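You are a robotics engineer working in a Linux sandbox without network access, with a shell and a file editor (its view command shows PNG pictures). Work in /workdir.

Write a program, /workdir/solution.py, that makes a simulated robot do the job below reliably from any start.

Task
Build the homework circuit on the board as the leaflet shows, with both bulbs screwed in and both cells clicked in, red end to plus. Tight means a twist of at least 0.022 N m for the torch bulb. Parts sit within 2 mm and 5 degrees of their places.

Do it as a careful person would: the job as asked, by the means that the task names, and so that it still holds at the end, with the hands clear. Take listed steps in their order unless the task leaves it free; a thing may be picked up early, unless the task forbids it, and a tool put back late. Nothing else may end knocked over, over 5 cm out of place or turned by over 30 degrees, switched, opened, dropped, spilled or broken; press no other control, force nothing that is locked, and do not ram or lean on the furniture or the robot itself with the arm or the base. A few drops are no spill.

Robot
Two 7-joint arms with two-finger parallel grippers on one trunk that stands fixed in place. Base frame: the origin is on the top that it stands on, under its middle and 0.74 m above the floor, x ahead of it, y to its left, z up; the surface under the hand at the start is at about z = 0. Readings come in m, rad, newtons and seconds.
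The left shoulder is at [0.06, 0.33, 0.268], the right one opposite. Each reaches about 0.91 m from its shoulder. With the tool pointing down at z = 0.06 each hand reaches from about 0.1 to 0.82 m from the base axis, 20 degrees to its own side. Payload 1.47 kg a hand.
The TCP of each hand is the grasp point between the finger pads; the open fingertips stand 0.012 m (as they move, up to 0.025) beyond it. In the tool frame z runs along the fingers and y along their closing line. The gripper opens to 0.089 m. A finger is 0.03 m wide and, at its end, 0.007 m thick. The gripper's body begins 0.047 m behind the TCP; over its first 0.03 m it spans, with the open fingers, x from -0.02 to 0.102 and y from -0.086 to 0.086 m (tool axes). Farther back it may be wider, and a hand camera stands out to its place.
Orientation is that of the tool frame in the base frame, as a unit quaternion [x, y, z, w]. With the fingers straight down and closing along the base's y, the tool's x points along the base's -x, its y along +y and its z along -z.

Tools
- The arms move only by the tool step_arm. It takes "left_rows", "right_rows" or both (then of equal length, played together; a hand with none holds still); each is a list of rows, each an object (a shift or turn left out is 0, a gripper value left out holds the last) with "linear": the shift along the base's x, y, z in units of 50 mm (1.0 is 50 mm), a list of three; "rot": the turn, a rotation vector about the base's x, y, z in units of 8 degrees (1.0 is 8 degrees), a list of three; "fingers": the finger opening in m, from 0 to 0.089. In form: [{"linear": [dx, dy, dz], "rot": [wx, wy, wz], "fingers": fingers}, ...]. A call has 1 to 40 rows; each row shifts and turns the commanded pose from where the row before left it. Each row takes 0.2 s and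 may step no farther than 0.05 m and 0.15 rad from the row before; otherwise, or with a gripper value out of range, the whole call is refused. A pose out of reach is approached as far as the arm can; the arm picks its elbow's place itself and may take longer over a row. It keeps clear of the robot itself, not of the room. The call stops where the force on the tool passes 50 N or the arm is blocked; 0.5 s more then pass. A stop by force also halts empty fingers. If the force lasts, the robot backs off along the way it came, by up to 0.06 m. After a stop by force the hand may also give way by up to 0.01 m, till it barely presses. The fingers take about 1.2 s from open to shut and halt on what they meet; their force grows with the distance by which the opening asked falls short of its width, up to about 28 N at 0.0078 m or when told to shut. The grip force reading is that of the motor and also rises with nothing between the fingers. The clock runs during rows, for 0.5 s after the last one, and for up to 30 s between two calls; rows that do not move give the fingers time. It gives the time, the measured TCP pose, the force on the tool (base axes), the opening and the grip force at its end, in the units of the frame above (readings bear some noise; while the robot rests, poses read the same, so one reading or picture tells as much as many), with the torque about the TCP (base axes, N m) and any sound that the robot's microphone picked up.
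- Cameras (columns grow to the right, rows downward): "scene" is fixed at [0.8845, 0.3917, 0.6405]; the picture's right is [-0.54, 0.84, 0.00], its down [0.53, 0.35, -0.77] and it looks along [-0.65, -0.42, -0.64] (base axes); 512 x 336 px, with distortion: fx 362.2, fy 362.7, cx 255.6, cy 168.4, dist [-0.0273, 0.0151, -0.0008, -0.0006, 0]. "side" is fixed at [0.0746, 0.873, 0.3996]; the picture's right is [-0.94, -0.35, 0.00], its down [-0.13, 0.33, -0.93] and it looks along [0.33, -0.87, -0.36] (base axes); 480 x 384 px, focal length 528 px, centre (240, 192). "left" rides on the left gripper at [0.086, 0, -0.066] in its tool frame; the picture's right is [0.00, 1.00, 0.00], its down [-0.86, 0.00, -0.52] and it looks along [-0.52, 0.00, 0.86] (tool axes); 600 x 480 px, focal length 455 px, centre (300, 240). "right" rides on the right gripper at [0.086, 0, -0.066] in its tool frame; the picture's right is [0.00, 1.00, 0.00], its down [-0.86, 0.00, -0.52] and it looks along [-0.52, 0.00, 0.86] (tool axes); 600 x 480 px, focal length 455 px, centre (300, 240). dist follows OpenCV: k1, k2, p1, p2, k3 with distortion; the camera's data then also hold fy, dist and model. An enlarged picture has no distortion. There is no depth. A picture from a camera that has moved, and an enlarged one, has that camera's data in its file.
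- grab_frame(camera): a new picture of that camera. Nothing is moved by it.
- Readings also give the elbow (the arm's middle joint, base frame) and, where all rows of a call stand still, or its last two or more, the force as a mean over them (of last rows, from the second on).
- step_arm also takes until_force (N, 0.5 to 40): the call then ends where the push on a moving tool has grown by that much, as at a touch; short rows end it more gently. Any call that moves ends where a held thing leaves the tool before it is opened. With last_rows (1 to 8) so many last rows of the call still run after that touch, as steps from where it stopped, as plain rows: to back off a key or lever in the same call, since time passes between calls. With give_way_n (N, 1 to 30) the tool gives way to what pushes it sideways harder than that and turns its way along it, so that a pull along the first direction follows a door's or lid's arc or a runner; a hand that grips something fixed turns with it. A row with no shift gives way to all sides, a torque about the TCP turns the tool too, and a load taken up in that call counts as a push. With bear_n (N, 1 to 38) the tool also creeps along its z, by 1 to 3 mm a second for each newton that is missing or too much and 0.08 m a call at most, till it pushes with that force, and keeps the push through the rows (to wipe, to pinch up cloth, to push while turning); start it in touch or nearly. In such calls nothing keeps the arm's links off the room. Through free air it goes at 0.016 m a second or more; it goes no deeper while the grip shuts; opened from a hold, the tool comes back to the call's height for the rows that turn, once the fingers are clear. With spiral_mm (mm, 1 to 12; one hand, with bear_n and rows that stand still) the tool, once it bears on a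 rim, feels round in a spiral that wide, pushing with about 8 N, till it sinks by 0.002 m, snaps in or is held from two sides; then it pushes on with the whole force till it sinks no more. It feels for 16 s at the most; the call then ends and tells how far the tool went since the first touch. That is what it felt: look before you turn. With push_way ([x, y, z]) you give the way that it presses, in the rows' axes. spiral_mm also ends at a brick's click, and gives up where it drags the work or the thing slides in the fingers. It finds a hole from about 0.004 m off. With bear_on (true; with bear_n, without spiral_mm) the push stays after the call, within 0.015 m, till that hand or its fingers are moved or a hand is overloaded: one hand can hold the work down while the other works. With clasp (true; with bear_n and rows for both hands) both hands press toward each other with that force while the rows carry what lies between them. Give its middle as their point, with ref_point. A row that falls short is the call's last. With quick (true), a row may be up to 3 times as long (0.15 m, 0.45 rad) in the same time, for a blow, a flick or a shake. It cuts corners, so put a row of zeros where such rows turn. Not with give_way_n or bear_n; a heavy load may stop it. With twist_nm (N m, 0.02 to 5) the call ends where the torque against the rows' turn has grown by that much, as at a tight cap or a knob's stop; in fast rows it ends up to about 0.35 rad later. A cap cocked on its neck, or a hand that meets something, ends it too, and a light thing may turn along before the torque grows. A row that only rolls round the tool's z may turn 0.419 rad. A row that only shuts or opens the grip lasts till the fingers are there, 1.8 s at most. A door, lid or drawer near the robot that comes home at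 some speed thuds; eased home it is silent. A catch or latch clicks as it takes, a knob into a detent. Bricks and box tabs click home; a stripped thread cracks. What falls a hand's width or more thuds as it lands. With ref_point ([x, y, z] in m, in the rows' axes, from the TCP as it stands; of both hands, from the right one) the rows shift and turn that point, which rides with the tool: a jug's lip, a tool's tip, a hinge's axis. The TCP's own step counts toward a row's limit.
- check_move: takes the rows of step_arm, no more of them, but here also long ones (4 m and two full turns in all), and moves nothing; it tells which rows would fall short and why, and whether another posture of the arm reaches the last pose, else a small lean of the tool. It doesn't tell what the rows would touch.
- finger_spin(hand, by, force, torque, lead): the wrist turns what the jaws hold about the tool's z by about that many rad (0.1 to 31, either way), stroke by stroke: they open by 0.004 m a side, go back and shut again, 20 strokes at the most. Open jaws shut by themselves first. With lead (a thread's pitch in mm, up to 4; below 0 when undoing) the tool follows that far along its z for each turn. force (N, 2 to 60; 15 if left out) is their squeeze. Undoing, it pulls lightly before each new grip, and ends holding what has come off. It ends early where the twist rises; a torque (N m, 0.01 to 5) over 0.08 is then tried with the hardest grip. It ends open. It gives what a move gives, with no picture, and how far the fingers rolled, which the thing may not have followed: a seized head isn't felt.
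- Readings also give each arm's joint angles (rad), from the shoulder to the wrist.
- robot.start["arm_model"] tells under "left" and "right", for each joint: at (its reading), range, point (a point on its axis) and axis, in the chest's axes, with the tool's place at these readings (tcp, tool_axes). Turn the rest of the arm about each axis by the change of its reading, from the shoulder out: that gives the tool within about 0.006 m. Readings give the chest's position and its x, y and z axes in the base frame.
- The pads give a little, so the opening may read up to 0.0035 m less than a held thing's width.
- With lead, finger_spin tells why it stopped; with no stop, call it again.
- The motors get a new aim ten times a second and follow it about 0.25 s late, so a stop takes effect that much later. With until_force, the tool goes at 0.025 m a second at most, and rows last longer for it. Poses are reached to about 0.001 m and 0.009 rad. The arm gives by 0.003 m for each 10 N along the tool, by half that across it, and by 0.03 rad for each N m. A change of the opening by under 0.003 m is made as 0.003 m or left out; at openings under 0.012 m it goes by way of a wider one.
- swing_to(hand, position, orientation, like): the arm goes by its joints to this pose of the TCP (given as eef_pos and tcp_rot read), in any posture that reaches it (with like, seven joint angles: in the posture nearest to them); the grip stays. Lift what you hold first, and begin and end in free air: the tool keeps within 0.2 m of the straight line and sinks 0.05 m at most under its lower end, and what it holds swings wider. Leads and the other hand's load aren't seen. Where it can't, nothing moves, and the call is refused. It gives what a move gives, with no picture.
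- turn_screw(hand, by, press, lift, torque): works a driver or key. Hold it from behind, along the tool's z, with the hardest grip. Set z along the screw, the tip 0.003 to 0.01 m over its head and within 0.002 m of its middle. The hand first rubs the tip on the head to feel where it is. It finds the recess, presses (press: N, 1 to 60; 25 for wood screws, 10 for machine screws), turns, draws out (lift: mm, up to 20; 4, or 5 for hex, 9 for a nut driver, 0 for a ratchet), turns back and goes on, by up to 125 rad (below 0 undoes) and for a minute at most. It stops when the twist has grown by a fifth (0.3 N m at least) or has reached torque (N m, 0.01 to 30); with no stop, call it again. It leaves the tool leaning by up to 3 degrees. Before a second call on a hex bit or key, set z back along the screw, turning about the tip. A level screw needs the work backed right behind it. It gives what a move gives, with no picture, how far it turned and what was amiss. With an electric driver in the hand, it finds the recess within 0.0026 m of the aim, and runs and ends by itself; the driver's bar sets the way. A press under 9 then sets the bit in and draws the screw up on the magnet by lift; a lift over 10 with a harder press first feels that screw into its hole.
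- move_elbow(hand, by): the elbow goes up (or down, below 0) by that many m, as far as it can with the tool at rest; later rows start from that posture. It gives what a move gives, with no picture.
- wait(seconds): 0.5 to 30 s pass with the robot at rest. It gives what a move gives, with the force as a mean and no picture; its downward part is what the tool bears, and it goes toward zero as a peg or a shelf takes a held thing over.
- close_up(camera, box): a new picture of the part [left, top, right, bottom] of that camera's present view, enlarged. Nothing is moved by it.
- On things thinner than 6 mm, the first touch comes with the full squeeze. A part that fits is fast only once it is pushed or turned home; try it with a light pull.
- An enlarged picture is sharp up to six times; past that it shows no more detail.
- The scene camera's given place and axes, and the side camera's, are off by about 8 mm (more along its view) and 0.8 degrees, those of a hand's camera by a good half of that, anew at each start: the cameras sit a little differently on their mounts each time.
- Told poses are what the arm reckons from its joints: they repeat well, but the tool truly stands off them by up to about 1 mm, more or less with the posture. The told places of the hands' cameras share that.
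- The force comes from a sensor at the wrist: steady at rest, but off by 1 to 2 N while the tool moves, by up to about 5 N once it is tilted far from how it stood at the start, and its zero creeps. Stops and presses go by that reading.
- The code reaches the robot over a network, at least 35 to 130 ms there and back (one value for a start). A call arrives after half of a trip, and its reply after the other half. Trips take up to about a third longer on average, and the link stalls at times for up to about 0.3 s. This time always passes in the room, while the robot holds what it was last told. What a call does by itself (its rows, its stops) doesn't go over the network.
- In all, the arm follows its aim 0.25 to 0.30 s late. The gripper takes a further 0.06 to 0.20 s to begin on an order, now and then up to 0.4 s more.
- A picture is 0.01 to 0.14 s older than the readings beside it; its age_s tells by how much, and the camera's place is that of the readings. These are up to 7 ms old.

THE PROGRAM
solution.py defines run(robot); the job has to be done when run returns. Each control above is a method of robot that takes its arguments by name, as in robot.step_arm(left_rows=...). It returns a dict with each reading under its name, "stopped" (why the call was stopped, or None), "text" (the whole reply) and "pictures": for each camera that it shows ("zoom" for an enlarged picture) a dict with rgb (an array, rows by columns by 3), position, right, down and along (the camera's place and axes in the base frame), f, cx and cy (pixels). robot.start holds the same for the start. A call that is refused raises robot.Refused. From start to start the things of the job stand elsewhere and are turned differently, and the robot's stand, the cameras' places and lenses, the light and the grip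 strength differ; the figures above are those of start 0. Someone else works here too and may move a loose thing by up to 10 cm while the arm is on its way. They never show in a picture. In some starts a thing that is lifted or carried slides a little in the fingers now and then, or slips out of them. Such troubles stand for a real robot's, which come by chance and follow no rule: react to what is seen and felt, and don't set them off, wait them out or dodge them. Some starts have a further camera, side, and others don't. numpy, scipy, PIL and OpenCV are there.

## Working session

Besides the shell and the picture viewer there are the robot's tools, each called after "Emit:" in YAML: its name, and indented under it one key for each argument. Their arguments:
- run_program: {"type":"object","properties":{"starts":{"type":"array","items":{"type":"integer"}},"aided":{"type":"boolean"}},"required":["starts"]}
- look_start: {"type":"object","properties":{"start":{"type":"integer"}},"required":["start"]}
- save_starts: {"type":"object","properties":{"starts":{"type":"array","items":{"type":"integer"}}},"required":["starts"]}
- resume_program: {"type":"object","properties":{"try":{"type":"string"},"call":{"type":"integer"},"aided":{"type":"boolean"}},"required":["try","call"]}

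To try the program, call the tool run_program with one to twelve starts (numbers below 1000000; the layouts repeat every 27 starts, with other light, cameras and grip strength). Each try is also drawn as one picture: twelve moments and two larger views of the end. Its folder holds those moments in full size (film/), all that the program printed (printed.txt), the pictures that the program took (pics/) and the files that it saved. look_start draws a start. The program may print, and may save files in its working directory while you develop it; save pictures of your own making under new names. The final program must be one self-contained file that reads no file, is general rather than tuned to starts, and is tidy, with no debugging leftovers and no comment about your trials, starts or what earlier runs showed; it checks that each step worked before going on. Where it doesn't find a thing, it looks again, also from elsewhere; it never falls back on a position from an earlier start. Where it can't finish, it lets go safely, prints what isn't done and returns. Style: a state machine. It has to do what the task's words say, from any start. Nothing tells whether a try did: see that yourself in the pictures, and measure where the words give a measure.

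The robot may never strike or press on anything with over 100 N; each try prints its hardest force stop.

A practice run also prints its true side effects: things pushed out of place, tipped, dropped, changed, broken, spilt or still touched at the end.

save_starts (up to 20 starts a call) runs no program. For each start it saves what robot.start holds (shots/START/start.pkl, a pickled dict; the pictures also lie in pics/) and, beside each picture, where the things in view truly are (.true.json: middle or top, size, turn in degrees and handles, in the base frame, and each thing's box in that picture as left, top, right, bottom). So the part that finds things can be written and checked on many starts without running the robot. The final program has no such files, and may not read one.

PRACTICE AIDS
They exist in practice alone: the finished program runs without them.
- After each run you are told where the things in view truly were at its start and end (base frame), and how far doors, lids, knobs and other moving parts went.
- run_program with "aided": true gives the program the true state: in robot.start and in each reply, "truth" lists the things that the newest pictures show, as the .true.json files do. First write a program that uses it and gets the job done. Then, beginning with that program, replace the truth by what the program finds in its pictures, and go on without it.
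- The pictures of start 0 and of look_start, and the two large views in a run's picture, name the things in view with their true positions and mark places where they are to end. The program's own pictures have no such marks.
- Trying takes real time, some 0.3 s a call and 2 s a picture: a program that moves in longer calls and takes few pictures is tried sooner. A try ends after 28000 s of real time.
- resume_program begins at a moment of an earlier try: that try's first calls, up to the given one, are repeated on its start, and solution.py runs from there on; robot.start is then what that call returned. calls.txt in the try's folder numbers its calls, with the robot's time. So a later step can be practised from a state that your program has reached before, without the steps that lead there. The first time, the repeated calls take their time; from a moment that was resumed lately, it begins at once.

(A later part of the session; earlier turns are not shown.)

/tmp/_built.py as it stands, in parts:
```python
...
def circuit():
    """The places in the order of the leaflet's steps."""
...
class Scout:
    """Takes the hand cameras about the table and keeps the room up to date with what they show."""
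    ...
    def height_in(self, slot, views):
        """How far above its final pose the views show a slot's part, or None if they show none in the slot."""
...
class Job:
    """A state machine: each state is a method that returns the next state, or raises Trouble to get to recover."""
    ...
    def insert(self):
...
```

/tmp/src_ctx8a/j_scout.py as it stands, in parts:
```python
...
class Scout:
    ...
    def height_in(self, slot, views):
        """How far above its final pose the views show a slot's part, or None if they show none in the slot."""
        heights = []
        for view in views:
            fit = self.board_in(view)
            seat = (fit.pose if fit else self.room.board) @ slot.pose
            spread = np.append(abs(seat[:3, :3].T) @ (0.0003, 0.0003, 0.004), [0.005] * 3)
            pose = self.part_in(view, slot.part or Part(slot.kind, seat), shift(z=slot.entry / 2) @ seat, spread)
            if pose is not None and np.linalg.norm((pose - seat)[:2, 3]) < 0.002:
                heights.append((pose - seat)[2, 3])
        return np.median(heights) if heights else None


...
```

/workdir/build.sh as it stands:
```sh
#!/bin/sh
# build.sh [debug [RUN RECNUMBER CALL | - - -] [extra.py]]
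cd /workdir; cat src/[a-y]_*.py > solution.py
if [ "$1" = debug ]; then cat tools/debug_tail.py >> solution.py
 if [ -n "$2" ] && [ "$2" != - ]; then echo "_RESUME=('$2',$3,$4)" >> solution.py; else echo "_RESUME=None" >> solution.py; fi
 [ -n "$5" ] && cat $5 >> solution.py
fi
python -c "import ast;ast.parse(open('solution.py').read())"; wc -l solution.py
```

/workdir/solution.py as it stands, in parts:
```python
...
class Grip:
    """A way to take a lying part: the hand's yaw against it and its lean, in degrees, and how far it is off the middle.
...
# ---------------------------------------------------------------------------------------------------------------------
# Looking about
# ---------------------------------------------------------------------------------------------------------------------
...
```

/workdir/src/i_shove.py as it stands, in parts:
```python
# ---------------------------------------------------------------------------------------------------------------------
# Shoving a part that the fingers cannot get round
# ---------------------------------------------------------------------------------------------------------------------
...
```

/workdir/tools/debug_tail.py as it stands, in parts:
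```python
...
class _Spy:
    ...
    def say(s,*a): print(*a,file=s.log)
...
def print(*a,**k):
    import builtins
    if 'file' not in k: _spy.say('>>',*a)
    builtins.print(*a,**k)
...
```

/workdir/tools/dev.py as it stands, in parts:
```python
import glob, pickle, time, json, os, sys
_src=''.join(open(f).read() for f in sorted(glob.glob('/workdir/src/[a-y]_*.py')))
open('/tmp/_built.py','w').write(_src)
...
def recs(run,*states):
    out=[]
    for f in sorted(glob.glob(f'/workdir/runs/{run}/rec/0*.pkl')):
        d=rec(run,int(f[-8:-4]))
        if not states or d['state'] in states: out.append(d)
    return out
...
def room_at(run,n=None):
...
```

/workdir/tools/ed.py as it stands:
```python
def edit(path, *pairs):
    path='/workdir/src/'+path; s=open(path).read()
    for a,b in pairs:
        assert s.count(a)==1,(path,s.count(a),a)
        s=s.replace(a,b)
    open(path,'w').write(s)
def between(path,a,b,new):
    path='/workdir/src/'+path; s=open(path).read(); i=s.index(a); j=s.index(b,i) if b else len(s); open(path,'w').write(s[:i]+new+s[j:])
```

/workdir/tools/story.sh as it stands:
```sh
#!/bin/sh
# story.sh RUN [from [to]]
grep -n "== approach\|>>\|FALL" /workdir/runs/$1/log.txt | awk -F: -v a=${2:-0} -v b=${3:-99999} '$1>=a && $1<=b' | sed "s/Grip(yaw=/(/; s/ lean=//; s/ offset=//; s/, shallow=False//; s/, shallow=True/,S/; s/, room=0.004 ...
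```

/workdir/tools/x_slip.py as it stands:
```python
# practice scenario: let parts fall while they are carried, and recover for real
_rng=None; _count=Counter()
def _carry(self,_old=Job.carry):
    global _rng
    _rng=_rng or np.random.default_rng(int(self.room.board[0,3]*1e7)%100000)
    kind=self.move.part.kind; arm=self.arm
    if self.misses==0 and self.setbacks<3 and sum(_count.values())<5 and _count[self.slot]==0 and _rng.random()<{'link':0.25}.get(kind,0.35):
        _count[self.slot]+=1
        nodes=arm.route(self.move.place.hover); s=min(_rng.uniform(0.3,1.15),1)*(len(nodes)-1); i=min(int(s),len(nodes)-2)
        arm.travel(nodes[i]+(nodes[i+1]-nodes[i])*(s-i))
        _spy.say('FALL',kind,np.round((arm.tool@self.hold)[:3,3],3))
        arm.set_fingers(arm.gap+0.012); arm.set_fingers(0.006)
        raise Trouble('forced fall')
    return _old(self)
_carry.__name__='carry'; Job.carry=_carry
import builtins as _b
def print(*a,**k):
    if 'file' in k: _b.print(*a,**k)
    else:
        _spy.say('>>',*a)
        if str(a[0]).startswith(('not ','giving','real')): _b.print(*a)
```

View /workdir/viz/a.png

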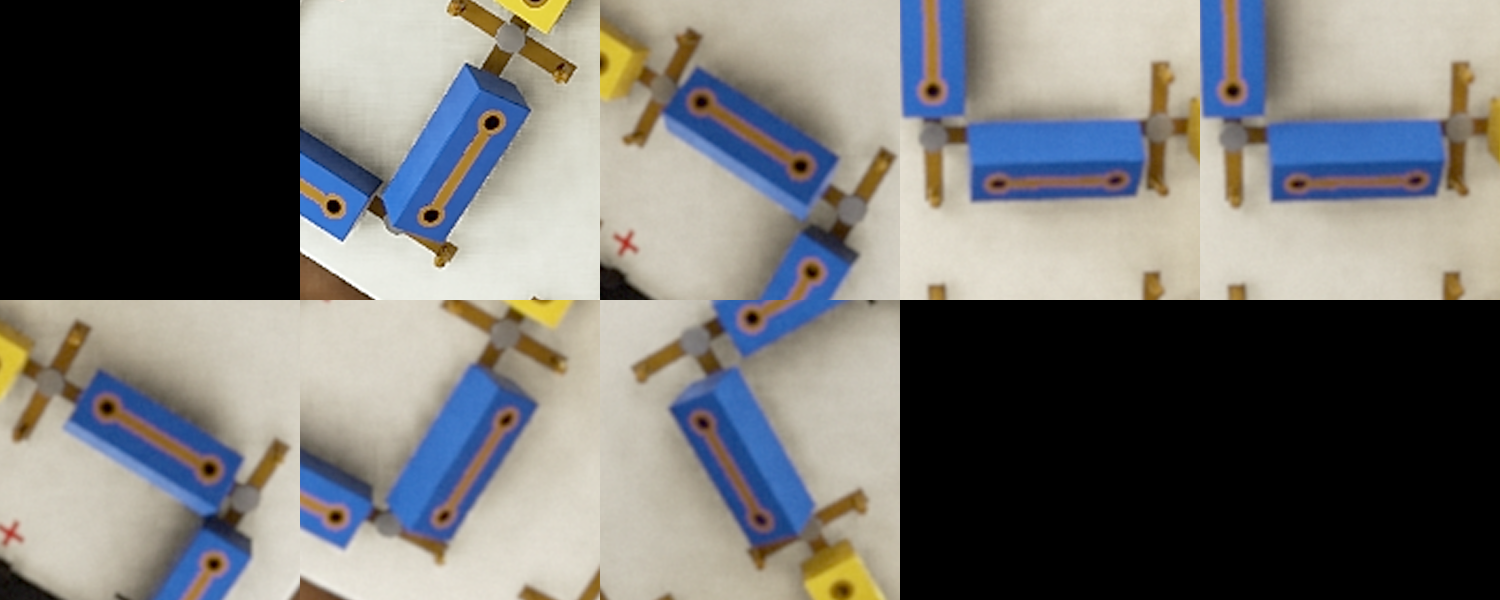

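```bash
cd /workdir && cat > /tmp/t.py <<'EOF'
import sys; sys.path.insert(0,'tools')
from dev import *
from collections import defaultdict
H=defaultdict(list)
for run in sorted(glob.glob('runs/029_*'))+sorted(glob.glob('runs/027_*')):
    run=run[5:]; R=recs(run,'inspect')[:3]
    if len(R)<3: continue
    room=room_at(run,R[0]['n']); room.board=R[0]['board']; S=Scout(None,room); o=[]
    for sl in circuit():
        sl.part=min((p for p in room.parts if p.kind==sl.kind),key=lambda p:np.linalg.norm((p.pose-room.board@sl.pose)[:3,3]))
        h=[S.height_in(sl,[r['view']]) for r in R]; H[sl.kind]+=h
        if any(x is None or abs(x)>.002 for x in h): o.append(sl.kind+str([None if x is None else round(float(x)*1000,1) for x in h]))
    print(run,*o)
for k,h in H.items():
    x=np.array([a for a in h if a is not None])*1000; print(k,len(h),len(x),np.percentile(x,[0,5,50,95,100]))
EOF
python /tmp/t.py
```

```text
029_start101 link[0.3, -2.4, -1.2] bulb[2.6, 0.5, -0.4]
029_start57 link[-2.4, -0.8, -0.6] link[-0.4, 0.5, -2.3] cell[4.9, -0.5, 3.1]
029_start64 cell[0.1, -2.2, None]
029_start83 bulb[-0.9, 3.2, 0.4]
029_start85 cell[None, 0.7, -2.2] cell[-0.4, 0.5, 2.7]
029_start86 cell[2.6, 0.3, 0.2]
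029_start91
029_start95 link[-1.0, -2.2, -0.9] link[-0.8, -2.4, 0.1] link[-0.5, -2.1, 0.8] cell[3.8, 0.3, -0.1]
029_start96 cell[0.3, 0.5, 4.6]
027_start43
027_start44
027_start46 switch[-2.1, -0.3, -0.8] link[0.3, -2.5, 0.1] cell[2.2, 0.3, 0.2]
027_start48
027_start51 cell[-0.0, 3.0, -0.3]
switch 42 42 [-2.106 -1.745 -0.522  0.22   0.382]
resistor 42 42 [-1.392 -1.069 -0.128  0.924  1.21 ]
holder 84 84 [-1.527 -1.134 -0.198  1.088  1.993]
link 210 210 [-2.513 -1.865 -0.651  0.41   1.476]
cell 84 82 [-2.178 -0.596  0.221  2.962  4.916]
bulb 84 84 [-0.945 -0.569  0.285  1.663  3.225]
```

```bash
cd /workdir && cat > /tmp/e.py <<'EOF'
import sys; sys.path.insert(0,'tools')
from ed import *
edit('j_scout.py',('''"""How far above its final pose the views show a slot's part, or None if they show none in the slot."""''',
'''"""How far above its final pose the views show a slot's part, or None unless most show it in the slot."""'''),
('''            if pose is not None and np.linalg.norm((pose - seat)[:2, 3]) < 0.002:
''','''            if pose is not None and np.linalg.norm((pose - seat)[:2, 3]) < 0.002 and (pose - seat)[2, 3] > -0.004:
'''),('''        return np.median(heights) if heights else None''','''        return np.median(heights) if len(heights) > len(views) / 2 else None'''))
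EOF
python /tmp/e.py; sed -n 186,194p runs/029_start82/calls.txt | cut -c1-100; grep -n "^19[01] " runs/029_start82/log.txt; ./build.sh debug 029_start82 191 191
```

```text
186 296.1 s grab_frame
187 300.6 s step_arm
188 301.6 s step_arm
189 303.8 s swing_to
190 304.9 s wait
191 305.0 s grab_frame
192 306.1 s step_arm
193 309.8 s step_arm
194 311.1 s step_arm
108:191 grab_frame left
2455 solution.py
```

```bash
cd /workdir && cat > tools/x_stop.py <<'EOF'
# practice scenario: end once one more slot is done
def _check(self,_old=Job.check):
    nxt=_old(self)
    return None if self.slot.done else nxt
_check.__name__='check'; Job.check=_check
import builtins as _b
def print(*a,**k):
    if 'file' in k: _b.print(*a,**k)
    else:
        _spy.say('>>',*a)
        if not str(a[0]).startswith('not done'): _b.print(*a)
EOF
./build.sh debug 029_start82 191 191 tools/x_stop.py
```

```text
2466 solution.py
```

Emit:
resume_program:
  try: "029_start82"
  call: 191
  aided: true

```text
start 82: the program ran to its end; ended at 636 s after 205 calls; force stops 0; side effects: none; picture: runs/030_start82/film.png
truly, at the start (base frame, m): blue link middle [0.285, 0.689, 0.008], turned 175.0 degrees; blue link middle [0.327, 0.753, 0.008], turned 59.0 degrees; blue link middle [0.286, 0.634, 0.008], turned 173.0 degrees; blue link middle [0.365, 0.632, 0.008], turned 166.0 degrees; blue link middle [0.144, 0.572, 0.008], turned -48.0 degrees; red switch block middle [0.185, 0.447, 0.014], turned -115.0 degrees; green resistor block middle [0.252, 0.589, 0.011], turned 15.0 degrees; yellow bulb holder middle [0.157, 0.347, 0.013], turned 81.0 degrees; yellow bulb holder middle [0.244, 0.055, 0.013], turned 110.0 degrees; torch bulb middle [0.086, 0.135, 0.007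], turned -134.0 degrees; red-tipped cell middle [0.324, 0.021, 0.007], turned -106.0 degrees; torch bulb middle [0.228, 0.117, 0.007], turned -109.0 degrees; red-tipped cell middle [0.251, 0.214, 0.007], turned 111.0 degrees; white plug middle [0.559, 0.01, 0.005], turned 0.0 degrees; green plug middle [0.627, 0.004, 0.005], turned 0.0 degrees; bulb and cell rack middle [0.395, 0.177, 0.007], turned -90.0 degrees
truly, at the end (base frame, m): blue link middle [0.285, 0.689, 0.008], turned 175.0 degrees; blue link middle [0.327, 0.753, 0.008], turned 59.0 degrees; blue link middle [0.286, 0.634, 0.008], turned 173.0 degrees; blue link middle [0.365, 0.632, 0.008], turned 166.0 degrees; blue link middle [0.144, 0.572, 0.008], turned -48.0 degrees; red switch block middle [0.385, 0.35, 0.026], turned 90.0 degrees; green resistor block middle [0.252, 0.589, 0.011], turned 15.0 degrees; yellow bulb holder middle [0.157, 0.347, 0.013], turned 81.0 degrees; yellow bulb holder middle [0.244, 0.055, 0.013], turned 110.0 degrees; torch bulb middle [0.086, 0.135, 0.007], turned -134.0 degrees; red-tipped cell middle [0.324, 0.021, 0.007], turned -106.0 degrees; torch bulb middle [0.228, 0.117, 0.007], turned -109.0 degrees; red-tipped cell middle [0.251, 0.214, 0.007], turned 111.0 degrees; circuit leaflet middle [0.571, 0.371, 0.133], turned -88.0 degrees; bulb and cell rack middle [0.395, 0.177, 0.007], turned -90.0 degrees; white plug middle [0.559, 0.01, 0.005], turned 0.0 degrees
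real 369 s, 396 calls, 39 pictures
```

```bash
cd /workdir && ./build.sh debug - - - tools/x_slip.py
```

```text
2476 solution.py
```

Emit:
run_program:
  starts: [108,114,115,116,117,119,120,121,110,122]
  aided: true

```text
start 108: the program ran to its end; ended at 1711 s after 1048 calls; force stops 0; side effects: none; picture: runs/031_start108/film.png
truly, at the start (base frame, m): blue link middle [0.18, 0.007, 0.008], turned -61.0 degrees; blue link middle [0.042, 0.211, 0.008], turned 93.0 degrees; blue link middle [0.201, 0.198, 0.008], turned 33.0 degrees; blue link middle [0.301, 0.331, 0.008], turned -48.0 degrees; blue link middle [0.118, 0.219, 0.008], turned -60.0 degrees; red switch block middle [0.221, -0.195, 0.014], turned 41.0 degrees; green resistor block middle [0.441, 0.348, 0.011], turned -178.0 degrees; yellow bulb holder middle [0.183, -0.261, 0.013], turned 175.0 degrees; yellow bulb holder middle [0.444, -0.121, 0.013], turned 27.0 degrees; torch bulb middle [0.475, -0.297, 0.007], turned -112.0 degrees; red-tipped cell middle [0.122, -0.102, 0.007], turned 180.0 degrees; torch bulb middle [0.477, -0.138, 0.008], turned -158.0 degrees; red-tipped cell middle [0.191, -0.071, 0.007], turned -132.0 degrees; circuit leaflet middle [0.603, 0.043, 0.133], turned -90.0 degrees; wooden push knob middle [0.365, 0.425, 0.017], turned -90.0 degrees; bulb and cell rack middle [0.388, -0.247, 0.007], turned -82.0 degrees
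truly, at the end (base frame, m): blue link middle [0.315, 0.09, 0.02], turned -90.0 degrees; blue link middle [0.315, -0.05, 0.02], turned -90.0 degrees; blue link middle [0.35, -0.085, 0.02], turned 180.0 degrees; blue link middle [0.35, 0.125, 0.02], turned 180.0 degrees; blue link middle [0.28, 0.055, 0.02], turned 180.0 degrees; red switch block middle [0.385, -0.05, 0.026], turned -90.0 degrees; green resistor block middle [0.28, -0.015, 0.023], turned 180.0 degrees; yellow bulb holder middle [0.245, 0.02, 0.025], turned 89.0 degrees; yellow bulb holder middle [0.315, 0.02, 0.025], turned -89.0 degrees; torch bulb middle [0.245, 0.02, 0.043], turned -127.0 degrees; red-tipped cell middle [0.385, 0.02, 0.023], turned -90.0 degrees; torch bulb middle [0.315, 0.02, 0.043], turned 134.0 degrees; red-tipped cell middle [0.385, 0.09, 0.023], turned -90.0 degrees; steel barrel middle [0.245, 0.515, 0.045], turned -90.0 degrees; red crossbar middle [0.212, 0.87, 0.007], turned -90.0 degrees
real 2265 s, 1048 calls, 169 pictures

start 114: the program ran to its end; ended at 1232 s after 803 calls; force stops 0; side effects: none; picture: runs/031_start114/film.png
truly, at the start (base frame, m): blue link middle [0.339, 0.318, 0.008], turned -167.0 degrees; blue link middle [0.551, 0.264, 0.008], turned 153.0 degrees; blue link middle [0.173, 0.258, 0.008], turned 80.0 degrees; blue link middle [0.444, 0.374, 0.008], turned 167.0 degrees; blue link middle [0.128, 0.142, 0.008], turned 134.0 degrees; red switch block middle [0.148, 0.053, 0.014], turned 162.0 degrees; green resistor block middle [0.416, 0.189, 0.011], turned 155.0 degrees; yellow bulb holder middle [0.254, -0.167, 0.013], turned -9.0 degrees; yellow bulb holder middle [0.08, -0.145, 0.013], turned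 123.0 degrees; torch bulb middle [0.556, -0.303, 0.007], turned 88.0 degrees; red-tipped cell middle [0.171, -0.377, 0.007], turned 120.0 degrees; torch bulb middle [0.232, -0.25, 0.007], turned -110.0 degrees; red-tipped cell middle [0.159, -0.166, 0.007], turned 7.0 degrees; circuit leaflet middle [0.571, -0.035, 0.133], turned -91.0 degrees; wooden push knob middle [0.365, 0.425, 0.017], turned -90.0 degrees; rubber buffer middle [0.3, 0.425, 0.007], turned -90.0 degrees
truly, at the end (base frame, m): blue link middle [0.339, 0.318, 0.008], turned -167.0 degrees; blue link middle [0.551, 0.264, 0.008], turned 153.0 degrees; blue link middle [0.173, 0.258, 0.008], turned 80.0 degrees; blue link middle [0.444, 0.374, 0.008], turned 167.0 degrees; blue link middle [0.128, 0.142, 0.008], turned 134.0 degrees; red switch block middle [0.385, -0.05, 0.026], turned 90.0 degrees; green resistor block middle [0.28, -0.015, 0.023], turned 0.0 degrees; yellow bulb holder middle [0.315, 0.019, 0.025], turned -90.0 degrees; yellow bulb holder middle [0.159, -0.002, 0.009], turned 129.0 degrees; torch bulb middle [0.556, -0.303, 0.007], turned 88.0 degrees; red-tipped cell middle [0.171, -0.377, 0.007], turned 120.0 degrees; torch bulb middle [0.232, -0.25, 0.007], turned -110.0 degrees; red-tipped cell middle [0.159, -0.166, 0.007], turned 7.0 degrees; steel barrel middle [0.245, 0.515, 0.045], turned -90.0 degrees
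giving up after too many setbacks in a row
not done: the holder at (-0.070, 0.000) on the board
not done: the link at (0.035, 0.105) on the board
not done: the link at (0.000, 0.070) on the board
not done: the link at (-0.035, 0.035) on the board
not done: the link at (0.000, -0.070) on the board
not done: the link at (0.035, -0.105) on the board
not done: the cell at (0.070, 0.000) on the board
not done: the cell at (0.070, 0.070) on the board
not done: the bulb at (0.000, 0.000) on the board
not done: the bulb at (-0.070, 0.000) on the board
real 1580 s, 803 calls, 137 pictures

start 115: the program ran to its end; ended at 4971 s after 2671 calls; force stops 0; side effects: none; picture: runs/031_start115/film.png
truly, at the start (base frame, m): blue link middle [0.352, 0.201, 0.008], turned 4.0 degrees; blue link middle [0.307, 0.301, 0.008], turned 142.0 degrees; blue link middle [0.118, 0.218, 0.008], turned -110.0 degrees; blue link middle [0.445, 0.346, 0.008], turned -95.0 degrees; blue link middle [0.169, 0.325, 0.008], turned -102.0 degrees; red switch block middle [0.156, 0.015, 0.014], turned -66.0 degrees; green resistor block middle [0.364, 0.272, 0.011], turned -87.0 degrees; yellow bulb holder middle [0.305, -0.303, 0.013], turned -91.0 degrees; yellow bulb holder middle [0.168, 0.111, 0.013], turned 123.0 degrees; torch bulb middle [0.576, -0.263, 0.007], turned 36.0 degrees; red-tipped cell middle [0.127, -0.189, 0.007], turned 81.0 degrees; torch bulb middle [0.492, -0.278, 0.007], turned -123.0 degrees; red-tipped cell middle [0.288, -0.202, 0.007], turned -122.0 degrees; wooden push knob middle [0.365, 0.425, 0.017], turned -90.0 degrees; bulb and cell rack middle [0.395, -0.223, 0.007], turned -90.0 degrees; circuit leaflet middle [0.588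, 0.106, 0.133], turned -95.0 degrees
truly, at the end (base frame, m): blue link middle [0.315, 0.09, 0.02], turned -90.0 degrees; blue link middle [0.35, 0.124, 0.02], turned 0.0 degrees; blue link middle [0.315, -0.05, 0.02], turned -90.0 degrees; blue link middle [0.28, 0.055, 0.02], turned -180.0 degrees; blue link middle [0.35, -0.085, 0.02], turned 0.0 degrees; red switch block middle [0.385, -0.05, 0.026], turned 90.0 degrees; green resistor block middle [0.28, -0.015, 0.023], turned 1.0 degrees; yellow bulb holder middle [0.245, 0.02, 0.025], turned -90.0 degrees; yellow bulb holder middle [0.315, 0.02, 0.025], turned -91.0 degrees; torch bulb middle [0.315, 0.02, 0.043], turned 152.0 degrees; red-tipped cell middle [0.385, 0.09, 0.023], turned -90.0 degrees; torch bulb middle [0.327, -0.213, 0.015], turned 109.0 degrees; red-tipped cell middle [0.385, 0.02, 0.023], turned -90.0 degrees; steel barrel middle [0.245, 0.515, 0.045], turned -90.0 degrees
not found: bulb
not found: bulb
not found: bulb
giving up after too many setbacks in a row
not done: the bulb at (-0.070, 0.000) on the board
real 7962 s, 2669 calls, 554 pictures

start 116: the program ran to its end; ended at 1261 s after 732 calls; force stops 0; side effects: none; picture: runs/031_start116/film.png
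truly, at the start (base frame, m): blue link middle [0.163, 0.008, 0.008], turned 42.0 degrees; blue link middle [0.391, 0.272, 0.008], turned 28.0 degrees; blue link middle [0.197, 0.336, 0.008], turned -145.0 degrees; blue link middle [0.22, 0.275, 0.008], turned -179.0 degrees; blue link middle [0.142, 0.151, 0.008], turned 23.0 degrees; red switch block middle [0.116, 0.068, 0.014], turned 3.0 degrees; green resistor block middle [0.458, 0.292, 0.011], turned 60.0 degrees; yellow bulb holder middle [0.125, -0.133, 0.013], turned -99.0 degrees; yellow bulb holder middle [0.222, -0.269, 0.013], turned 141.0 degrees; torch bulb middle [0.228, -0.188, 0.007], turned 164.0 degrees; red-tipped cell middle [0.18, -0.077, 0.007], turned 147.0 degrees; torch bulb middle [0.486, -0.093, 0.007], turned -103.0 degrees; red-tipped cell middle [0.442, -0.033, 0.007], turned -117.0 degrees; circuit leaflet middle [0.616, 0.036, 0.133], turned -91.0 degrees; bulb and cell rack middle [0.395, -0.173, 0.007], turned -90.0 degrees; wooden push knob middle [0.365, 0.475, 0.017], turned -90.0 degrees
truly, at the end (base frame, m): blue link middle [0.315, 0.14, 0.02], turned 90.0 degrees; blue link middle [0.35, 0.175, 0.02], turned -180.0 degrees; blue link middle [0.35, -0.035, 0.02], turned 180.0 degrees; blue link middle [0.315, 0.0, 0.02], turned -90.0 degrees; blue link middle [0.28, 0.105, 0.02], turned 0.0 degrees; red switch block middle [0.385, 0.0, 0.026], turned -90.0 degrees; green resistor block middle [0.28, 0.035, 0.023], turned 0.0 degrees; yellow bulb holder middle [0.315, 0.07, 0.025], turned -89.0 degrees; yellow bulb holder middle [0.245, 0.07, 0.025], turned -89.0 degrees; torch bulb middle [0.315, 0.07, 0.043], turned 12.0 degrees; red-tipped cell middle [0.385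, 0.14, 0.023], turned -90.0 degrees; torch bulb middle [0.245, 0.07, 0.043], turned 69.0 degrees; red-tipped cell middle [0.385, 0.07, 0.023], turned -90.0 degrees; steel barrel middle [0.245, 0.565, 0.045], turned -90.0 degrees
real 1751 s, 732 calls, 121 pictures

start 117: the program ran to its end; ended at 1679 s after 1021 calls; force stops 0; side effects: none; picture: runs/031_start117/film.png
truly, at the start (base frame, m): blue link middle [0.107, 0.063, 0.008], turned 44.0 degrees; blue link middle [0.369, 0.275, 0.008], turned -152.0 degrees; blue link middle [0.072, 0.178, 0.008], turned -127.0 degrees; blue link middle [0.381, 0.215, 0.008], turned 169.0 degrees; blue link middle [0.16, 0.238, 0.008], turned 66.0 degrees; red switch block middle [0.246, -0.14, 0.014], turned -65.0 degrees; green resistor block middle [0.296, 0.331, 0.011], turned 8.0 degrees; yellow bulb holder middle [0.106, -0.244, 0.013], turned -3.0 degrees; yellow bulb holder middle [0.082, -0.055, 0.013], turned -177.0 degrees; torch bulb middle [0.186, -0.126, 0.007], turned -87.0 degrees; red-tipped cell middle [0.064, -0.196, 0.007], turned -140.0 degrees; torch bulb middle [0.564, -0.19, 0.007], turned -79.0 degrees; red-tipped cell middle [0.361, -0.078, 0.007], turned 25.0 degrees; circuit leaflet middle [0.557, 0.115, 0.133], turned -87.0 degrees; bulb and cell rack middle [0.363, -0.189, 0.007], turned -99.0 degrees; wooden push knob middle [0.315, 0.475, 0.017], turned -90.0 degrees
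truly, at the end (base frame, m): blue link middle [0.107, 0.063, 0.008], turned 44.0 degrees; blue link middle [0.369, 0.275, 0.008], turned -152.0 degrees; blue link middle [0.072, 0.178, 0.008], turned -127.0 degrees; blue link middle [0.381, 0.215, 0.008], turned 169.0 degrees; blue link middle [0.16, 0.238, 0.008], turned 66.0 degrees; red switch block middle [0.335, 0.0, 0.026], turned -90.0 degrees; green resistor block middle [0.23, 0.035, 0.023], turned 0.0 degrees; yellow bulb holder middle [0.265, 0.07, 0.025], turned -90.0 degrees; yellow bulb holder middle [0.322, 0.289, 0.009], turned 99.0 degrees; torch bulb middle [0.186, -0.126, 0.007], turned -87.0 degrees; red-tipped cell middle [0.064, -0.196, 0.007], turned -140.0 degrees; torch bulb middle [0.564, -0.19, 0.007], turned -79.0 degrees; red-tipped cell middle [0.361, -0.078, 0.007], turned 25.0 degrees; steel barrel middle [0.195, 0.565, 0.045], turned -90.0 degrees; white piston middle [0.29, 0.565, 0.066], turned -90.0 degrees
giving up after too many setbacks in a row
not done: the holder at (-0.070, 0.000) on the board
not done: the link at (0.035, 0.105) on the board
not done: the link at (0.000, 0.070) on the board
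not done: the link at (-0.035, 0.035) on the board
not done: the link at (0.000, -0.070) on the board
not done: the link at (0.035, -0.105) on the board
not done: the cell at (0.070, 0.000) on the board
not done: the cell at (0.070, 0.070) on the board
not done: the bulb at (0.000, 0.000) on the board
not done: the bulb at (-0.070, 0.000) on the board
real 2173 s, 1021 calls, 176 pictures

start 119: the program ran to its end; ended at 1627 s after 976 calls; force stops 0; side effects: none; picture: runs/031_start119/film.png
truly, at the start (base frame, m): blue link middle [0.291, -0.264, 0.008], turned -56.0 degrees; blue link middle [0.427, 0.094, 0.008], turned -125.0 degrees; blue link middle [0.353, 0.097, 0.008], turned 90.0 degrees; blue link middle [0.276, 0.174, 0.008], turned 92.0 degrees; blue link middle [0.406, 0.239, 0.008], turned -127.0 degrees; red switch block middle [0.128, -0.06, 0.014], turned 171.0 degrees; green resistor block middle [0.131, 0.2, 0.011], turned -173.0 degrees; yellow bulb holder middle [0.161, -0.428, 0.013], turned 154.0 degrees; yellow bulb holder middle [0.258, -0.443, 0.013], turned -123.0 degrees; torch bulb middle [0.463, -0.138, 0.007], turned 82.0 degrees; red-tipped cell middle [0.111, -0.165, 0.007], turned -36.0 degrees; torch bulb middle [0.113, -0.233, 0.007], turned -97.0 degrees; red-tipped cell middle [0.46, -0.223, 0.007], turned -82.0 degrees; wooden push knob middle [0.365, 0.325, 0.017], turned -90.0 degrees; bulb and cell rack middle [0.395, -0.323, 0.007], turned -90.0 degrees; circuit leaflet middle [0.615, -0.08, 0.133], turned -93.0 degrees
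truly, at the end (base frame, m): blue link middle [0.35, -0.185, 0.02], turned 180.0 degrees; blue link middle [0.315, -0.01, 0.02], turned -90.0 degrees; blue link middle [0.28, -0.045, 0.02], turned 180.0 degrees; blue link middle [0.35, 0.025, 0.02], turned 0.0 degrees; blue link middle [0.315, -0.15, 0.02], turned 90.0 degrees; red switch block middle [0.385, -0.15, 0.026], turned -90.0 degrees; green resistor block middle [0.28, -0.115, 0.023], turned 180.0 degrees; yellow bulb holder middle [0.245, -0.08, 0.025], turned -90.0 degrees; yellow bulb holder middle [0.315, -0.08, 0.025], turned 89.0 degrees; torch bulb middle [0.315, -0.08, 0.043], turned 24.0 degrees; red-tipped cell middle [0.385, -0.01, 0.023], turned -90.0 degrees; torch bulb middle [0.245, -0.08, 0.043], turned 111.0 degrees; red-tipped cell middle [0.385, -0.08, 0.023], turned -90.0 degrees; red crossbar middle [0.212, 0.77, 0.007], turned -90.0 degrees; pillar block middle [0.325, 0.722, 0.013], turned 0.0 degrees
real 2103 s, 976 calls, 154 pictures

start 120: the program ran to its end; ended at 2336 s after 1382 calls; force stops 0; side effects: none; picture: runs/031_start120/film.png
truly, at the start (base frame, m): blue link middle [0.077, -0.056, 0.008], turned -57.0 degrees; blue link middle [0.018, 0.191, 0.008], turned -2.0 degrees; blue link middle [0.296, 0.279, 0.008], turned 144.0 degrees; blue link middle [0.111, 0.18, 0.008], turned 109.0 degrees; blue link middle [0.417, 0.119, 0.008], turned -25.0 degrees; red switch block middle [0.494, -0.29, 0.014], turned -115.0 degrees; green resistor block middle [0.368, 0.331, 0.011], turned -177.0 degrees; yellow bulb holder middle [0.169, -0.37, 0.013], turned -168.0 degrees; yellow bulb holder middle [0.415, -0.112, 0.013], turned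 -17.0 degrees; torch bulb middle [0.433, -0.214, 0.007], turned -167.0 degrees; red-tipped cell middle [0.214, -0.266, 0.007], turned -152.0 degrees; torch bulb middle [0.099, -0.207, 0.007], turned -88.0 degrees; red-tipped cell middle [0.098, -0.117, 0.007], turned 33.0 degrees; circuit leaflet middle [0.566, -0.01, 0.133], turned -89.0 degrees; bulb and cell rack middle [0.345, -0.223, 0.007], turned -90.0 degrees; wooden push knob middle [0.315, 0.425, 0.017], turned -90.0 degrees
truly, at the end (base frame, m): blue link middle [0.265, -0.05, 0.02], turned -90.0 degrees; blue link middle [0.3, -0.085, 0.02], turned 180.0 degrees; blue link middle [0.3, 0.125, 0.02], turned 0.0 degrees; blue link middle [0.23, 0.055, 0.02], turned 179.0 degrees; blue link middle [0.265, 0.09, 0.02], turned -90.0 degrees; red switch block middle [0.335, -0.05, 0.026], turned 90.0 degrees; green resistor block middle [0.23, -0.015, 0.023], turned 0.0 degrees; yellow bulb holder middle [0.195, 0.02, 0.025], turned 90.0 degrees; yellow bulb holder middle [0.265, 0.02, 0.025], turned 90.0 degrees; torch bulb middle [0.265, 0.02, 0.043], turned 6.0 degrees; red-tipped cell middle [0.335, 0.09, 0.023], turned -90.0 degrees; torch bulb middle [0.195, 0.02, 0.043], turned -71.0 degrees; red-tipped cell middle [0.335, 0.02, 0.023], turned -90.0 degrees; steel barrel middle [0.195, 0.515, 0.045], turned -90.0 degrees; red crossbar middle [0.162, 0.87, 0.007], turned -90.0 degrees; pillar block middle [0.275, 0.822, 0.013], turned 0.0 degrees
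real 3009 s, 1381 calls, 234 pictures

start 121: the program ran to its end; ended at 1392 s after 801 calls; force stops 0; side effects: none; picture: runs/031_start121/film.png
truly, at the start (base frame, m): blue link middle [0.288, 0.217, 0.008], turned 165.0 degrees; blue link middle [0.083, 0.2, 0.008], turned 166.0 degrees; blue link middle [0.33, 0.133, 0.008], turned -64.0 degrees; blue link middle [0.19, -0.137, 0.008], turned 104.0 degrees; blue link middle [0.198, 0.097, 0.008], turned -101.0 degrees; red switch block middle [0.294, -0.373, 0.014], turned -62.0 degrees; green resistor block middle [0.41, 0.259, 0.011], turned 131.0 degrees; yellow bulb holder middle [0.274, -0.299, 0.013], turned 23.0 degrees; yellow bulb holder middle [0.52, -0.337, 0.013], turned 25.0 degrees; torch bulb middle [0.598, -0.354, 0.007], turned -78.0 degrees; red-tipped cell middle [0.109, -0.063, 0.007], turned -98.0 degrees; torch bulb middle [0.205, -0.421, 0.007], turned 62.0 degrees; red-tipped cell middle [0.122, -0.134, 0.007], turned -73.0 degrees; circuit leaflet middle [0.599, 0.007, 0.133], turned -91.0 degrees; wooden push knob middle [0.365, 0.325, 0.017], turned -90.0 degrees; bulb and cell rack middle [0.395, -0.323, 0.007], turned -90.0 degrees
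truly, at the end (base frame, m): blue link middle [0.35, 0.025, 0.02], turned 0.0 degrees; blue link middle [0.35, -0.185, 0.02], turned -180.0 degrees; blue link middle [0.315, -0.01, 0.02], turned 90.0 degrees; blue link middle [0.315, -0.151, 0.02], turned -90.0 degrees; blue link middle [0.28, -0.045, 0.02], turned 0.0 degrees; red switch block middle [0.385, -0.15, 0.026], turned 90.0 degrees; green resistor block middle [0.28, -0.115, 0.023], turned 0.0 degrees; yellow bulb holder middle [0.315, -0.08, 0.025], turned 89.0 degrees; yellow bulb holder middle [0.245, -0.08, 0.025], turned -89.0 degrees; torch bulb middle [0.245, -0.08, 0.043], turned 112.0 degrees; red-tipped cell middle [0.385, -0.08, 0.023], turned -90.0 degrees; torch bulb middle [0.315, -0.08, 0.043], turned -64.0 degrees; red-tipped cell middle [0.385, -0.01, 0.023], turned -90.0 degrees; red crossbar middle [0.212, 0.77, 0.007], turned -90.0 degrees; pillar block middle [0.325, 0.722, 0.013], turned 0.0 degrees; white filling horn middle [0.311, 0.807, 0.013], turned -90.0 degrees
real 2022 s, 801 calls, 127 pictures

start 110: the program ran to its end; ended at 1908 s after 1149 calls; force stops 0; side effects: none; picture: runs/031_start110/film.png
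truly, at the start (base frame, m): blue link middle [0.11, 0.207, 0.008], turned 60.0 degrees; blue link middle [0.453, 0.194, 0.008], turned 77.0 degrees; blue link middle [0.146, 0.031, 0.008], turned 177.0 degrees; blue link middle [0.017, 0.223, 0.008], turned 95.0 degrees; blue link middle [0.209, 0.213, 0.008], turned -171.0 degrees; red switch block middle [0.557, -0.281, 0.014], turned 85.0 degrees; green resistor block middle [0.387, 0.232, 0.011], turned 112.0 degrees; yellow bulb holder middle [0.26, -0.346, 0.013], turned -160.0 degrees; yellow bulb holder middle [0.154, -0.253, 0.013], turned -44.0 degrees; torch bulb middle [0.461, 0.087, 0.007], turned -39.0 degrees; red-tipped cell middle [0.308, -0.187, 0.007], turned 90.0 degrees; torch bulb middle [0.296, -0.246, 0.007], turned -96.0 degrees; red-tipped cell middle [0.173, -0.142, 0.007], turned 151.0 degrees; wooden push knob middle [0.365, 0.425, 0.017], turned -90.0 degrees; white piston middle [0.34, 0.515, 0.066], turned -90.0 degrees; rubber buffer middle [0.3, 0.425, 0.007], turned -90.0 degrees
truly, at the end (base frame, m): blue link middle [0.28, 0.055, 0.02], turned -180.0 degrees; blue link middle [0.35, 0.124, 0.02], turned 0.0 degrees; blue link middle [0.35, -0.085, 0.02], turned 0.0 degrees; blue link middle [0.315, -0.05, 0.02], turned 90.0 degrees; blue link middle [0.315, 0.09, 0.02], turned -90.0 degrees; red switch block middle [0.385, -0.05, 0.026], turned -91.0 degrees; green resistor block middle [0.28, -0.015, 0.023], turned 0.0 degrees; yellow bulb holder middle [0.315, 0.02, 0.025], turned 91.0 degrees; yellow bulb holder middle [0.245, 0.02, 0.025], turned -89.0 degrees; torch bulb middle [0.315, 0.02, 0.043], turned -28.0 degrees; red-tipped cell middle [0.385, 0.02,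 0.023], turned -90.0 degrees; torch bulb middle [0.245, 0.02, 0.043], turned 151.0 degrees; red-tipped cell middle [0.385, 0.09, 0.023], turned -90.0 degrees; steel barrel middle [0.245, 0.515, 0.045], turned -90.0 degrees; red crossbar middle [0.212, 0.87, 0.007], turned -90.0 degrees
real 2466 s, 1149 calls, 183 pictures

start 122: the program ran to its end; ended at 1451 s after 916 calls; force stops 0; side effects: none; picture: runs/031_start122/film.png
truly, at the start (base frame, m): blue link middle [0.396, 0.861, 0.008], turned -95.0 degrees; blue link middle [0.249, 0.768, 0.008], turned 74.0 degrees; blue link middle [0.141, 0.54, 0.008], turned -164.0 degrees; blue link middle [0.19, 0.723, 0.008], turned 148.0 degrees; blue link middle [0.434, 0.585, 0.008], turned -103.0 degrees; red switch block middle [0.54, 0.31, 0.014], turned 156.0 degrees; green resistor block middle [0.148, 0.813, 0.011], turned -6.0 degrees; yellow bulb holder middle [0.265, 0.168, 0.013], turned -180.0 degrees; yellow bulb holder middle [0.299, 0.323, 0.013], turned 162.0 degrees; torch bulb middle [0.164, 0.457, 0.007], turned -103.0 degrees; red-tipped cell middle [0.187, 0.336, 0.007], turned -166.0 degrees; torch bulb middle [0.434, 0.405, 0.007], turned -78.0 degrees; red-tipped cell middle [0.283, 0.12, 0.007], turned 47.0 degrees; white plug middle [0.559, 0.11, 0.005], turned 0.0 degrees; black plug middle [0.592, -0.107, 0.006], turned 0.0 degrees; yellow plug middle [0.525, -0.155, 0.006], turned 0.0 degrees
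truly, at the end (base frame, m): blue link middle [0.35, 0.625, 0.02], turned 0.0 degrees; blue link middle [0.315, 0.589, 0.02], turned -90.0 degrees; blue link middle [0.315, 0.45, 0.02], turned -90.0 degrees; blue link middle [0.281, 0.555, 0.02], turned -180.0 degrees; blue link middle [0.351, 0.415, 0.02], turned 0.0 degrees; red switch block middle [0.385, 0.45, 0.026], turned -90.0 degrees; green resistor block middle [0.28, 0.485, 0.023], turned 180.0 degrees; yellow bulb holder middle [0.315, 0.52, 0.025], turned -89.0 degrees; yellow bulb holder middle [0.245, 0.52, 0.025], turned -91.0 degrees; torch bulb middle [0.315, 0.52, 0.043], turned 29.0 degrees; red-tipped cell middle [0.386, 0.59, 0.023], turned -90.0 degrees; torch bulb middle [0.245, 0.52, 0.043], turned 133.0 degrees; red-tipped cell middle [0.385, 0.52, 0.023], turned -90.0 degrees
real 2041 s, 916 calls, 163 pictures
```

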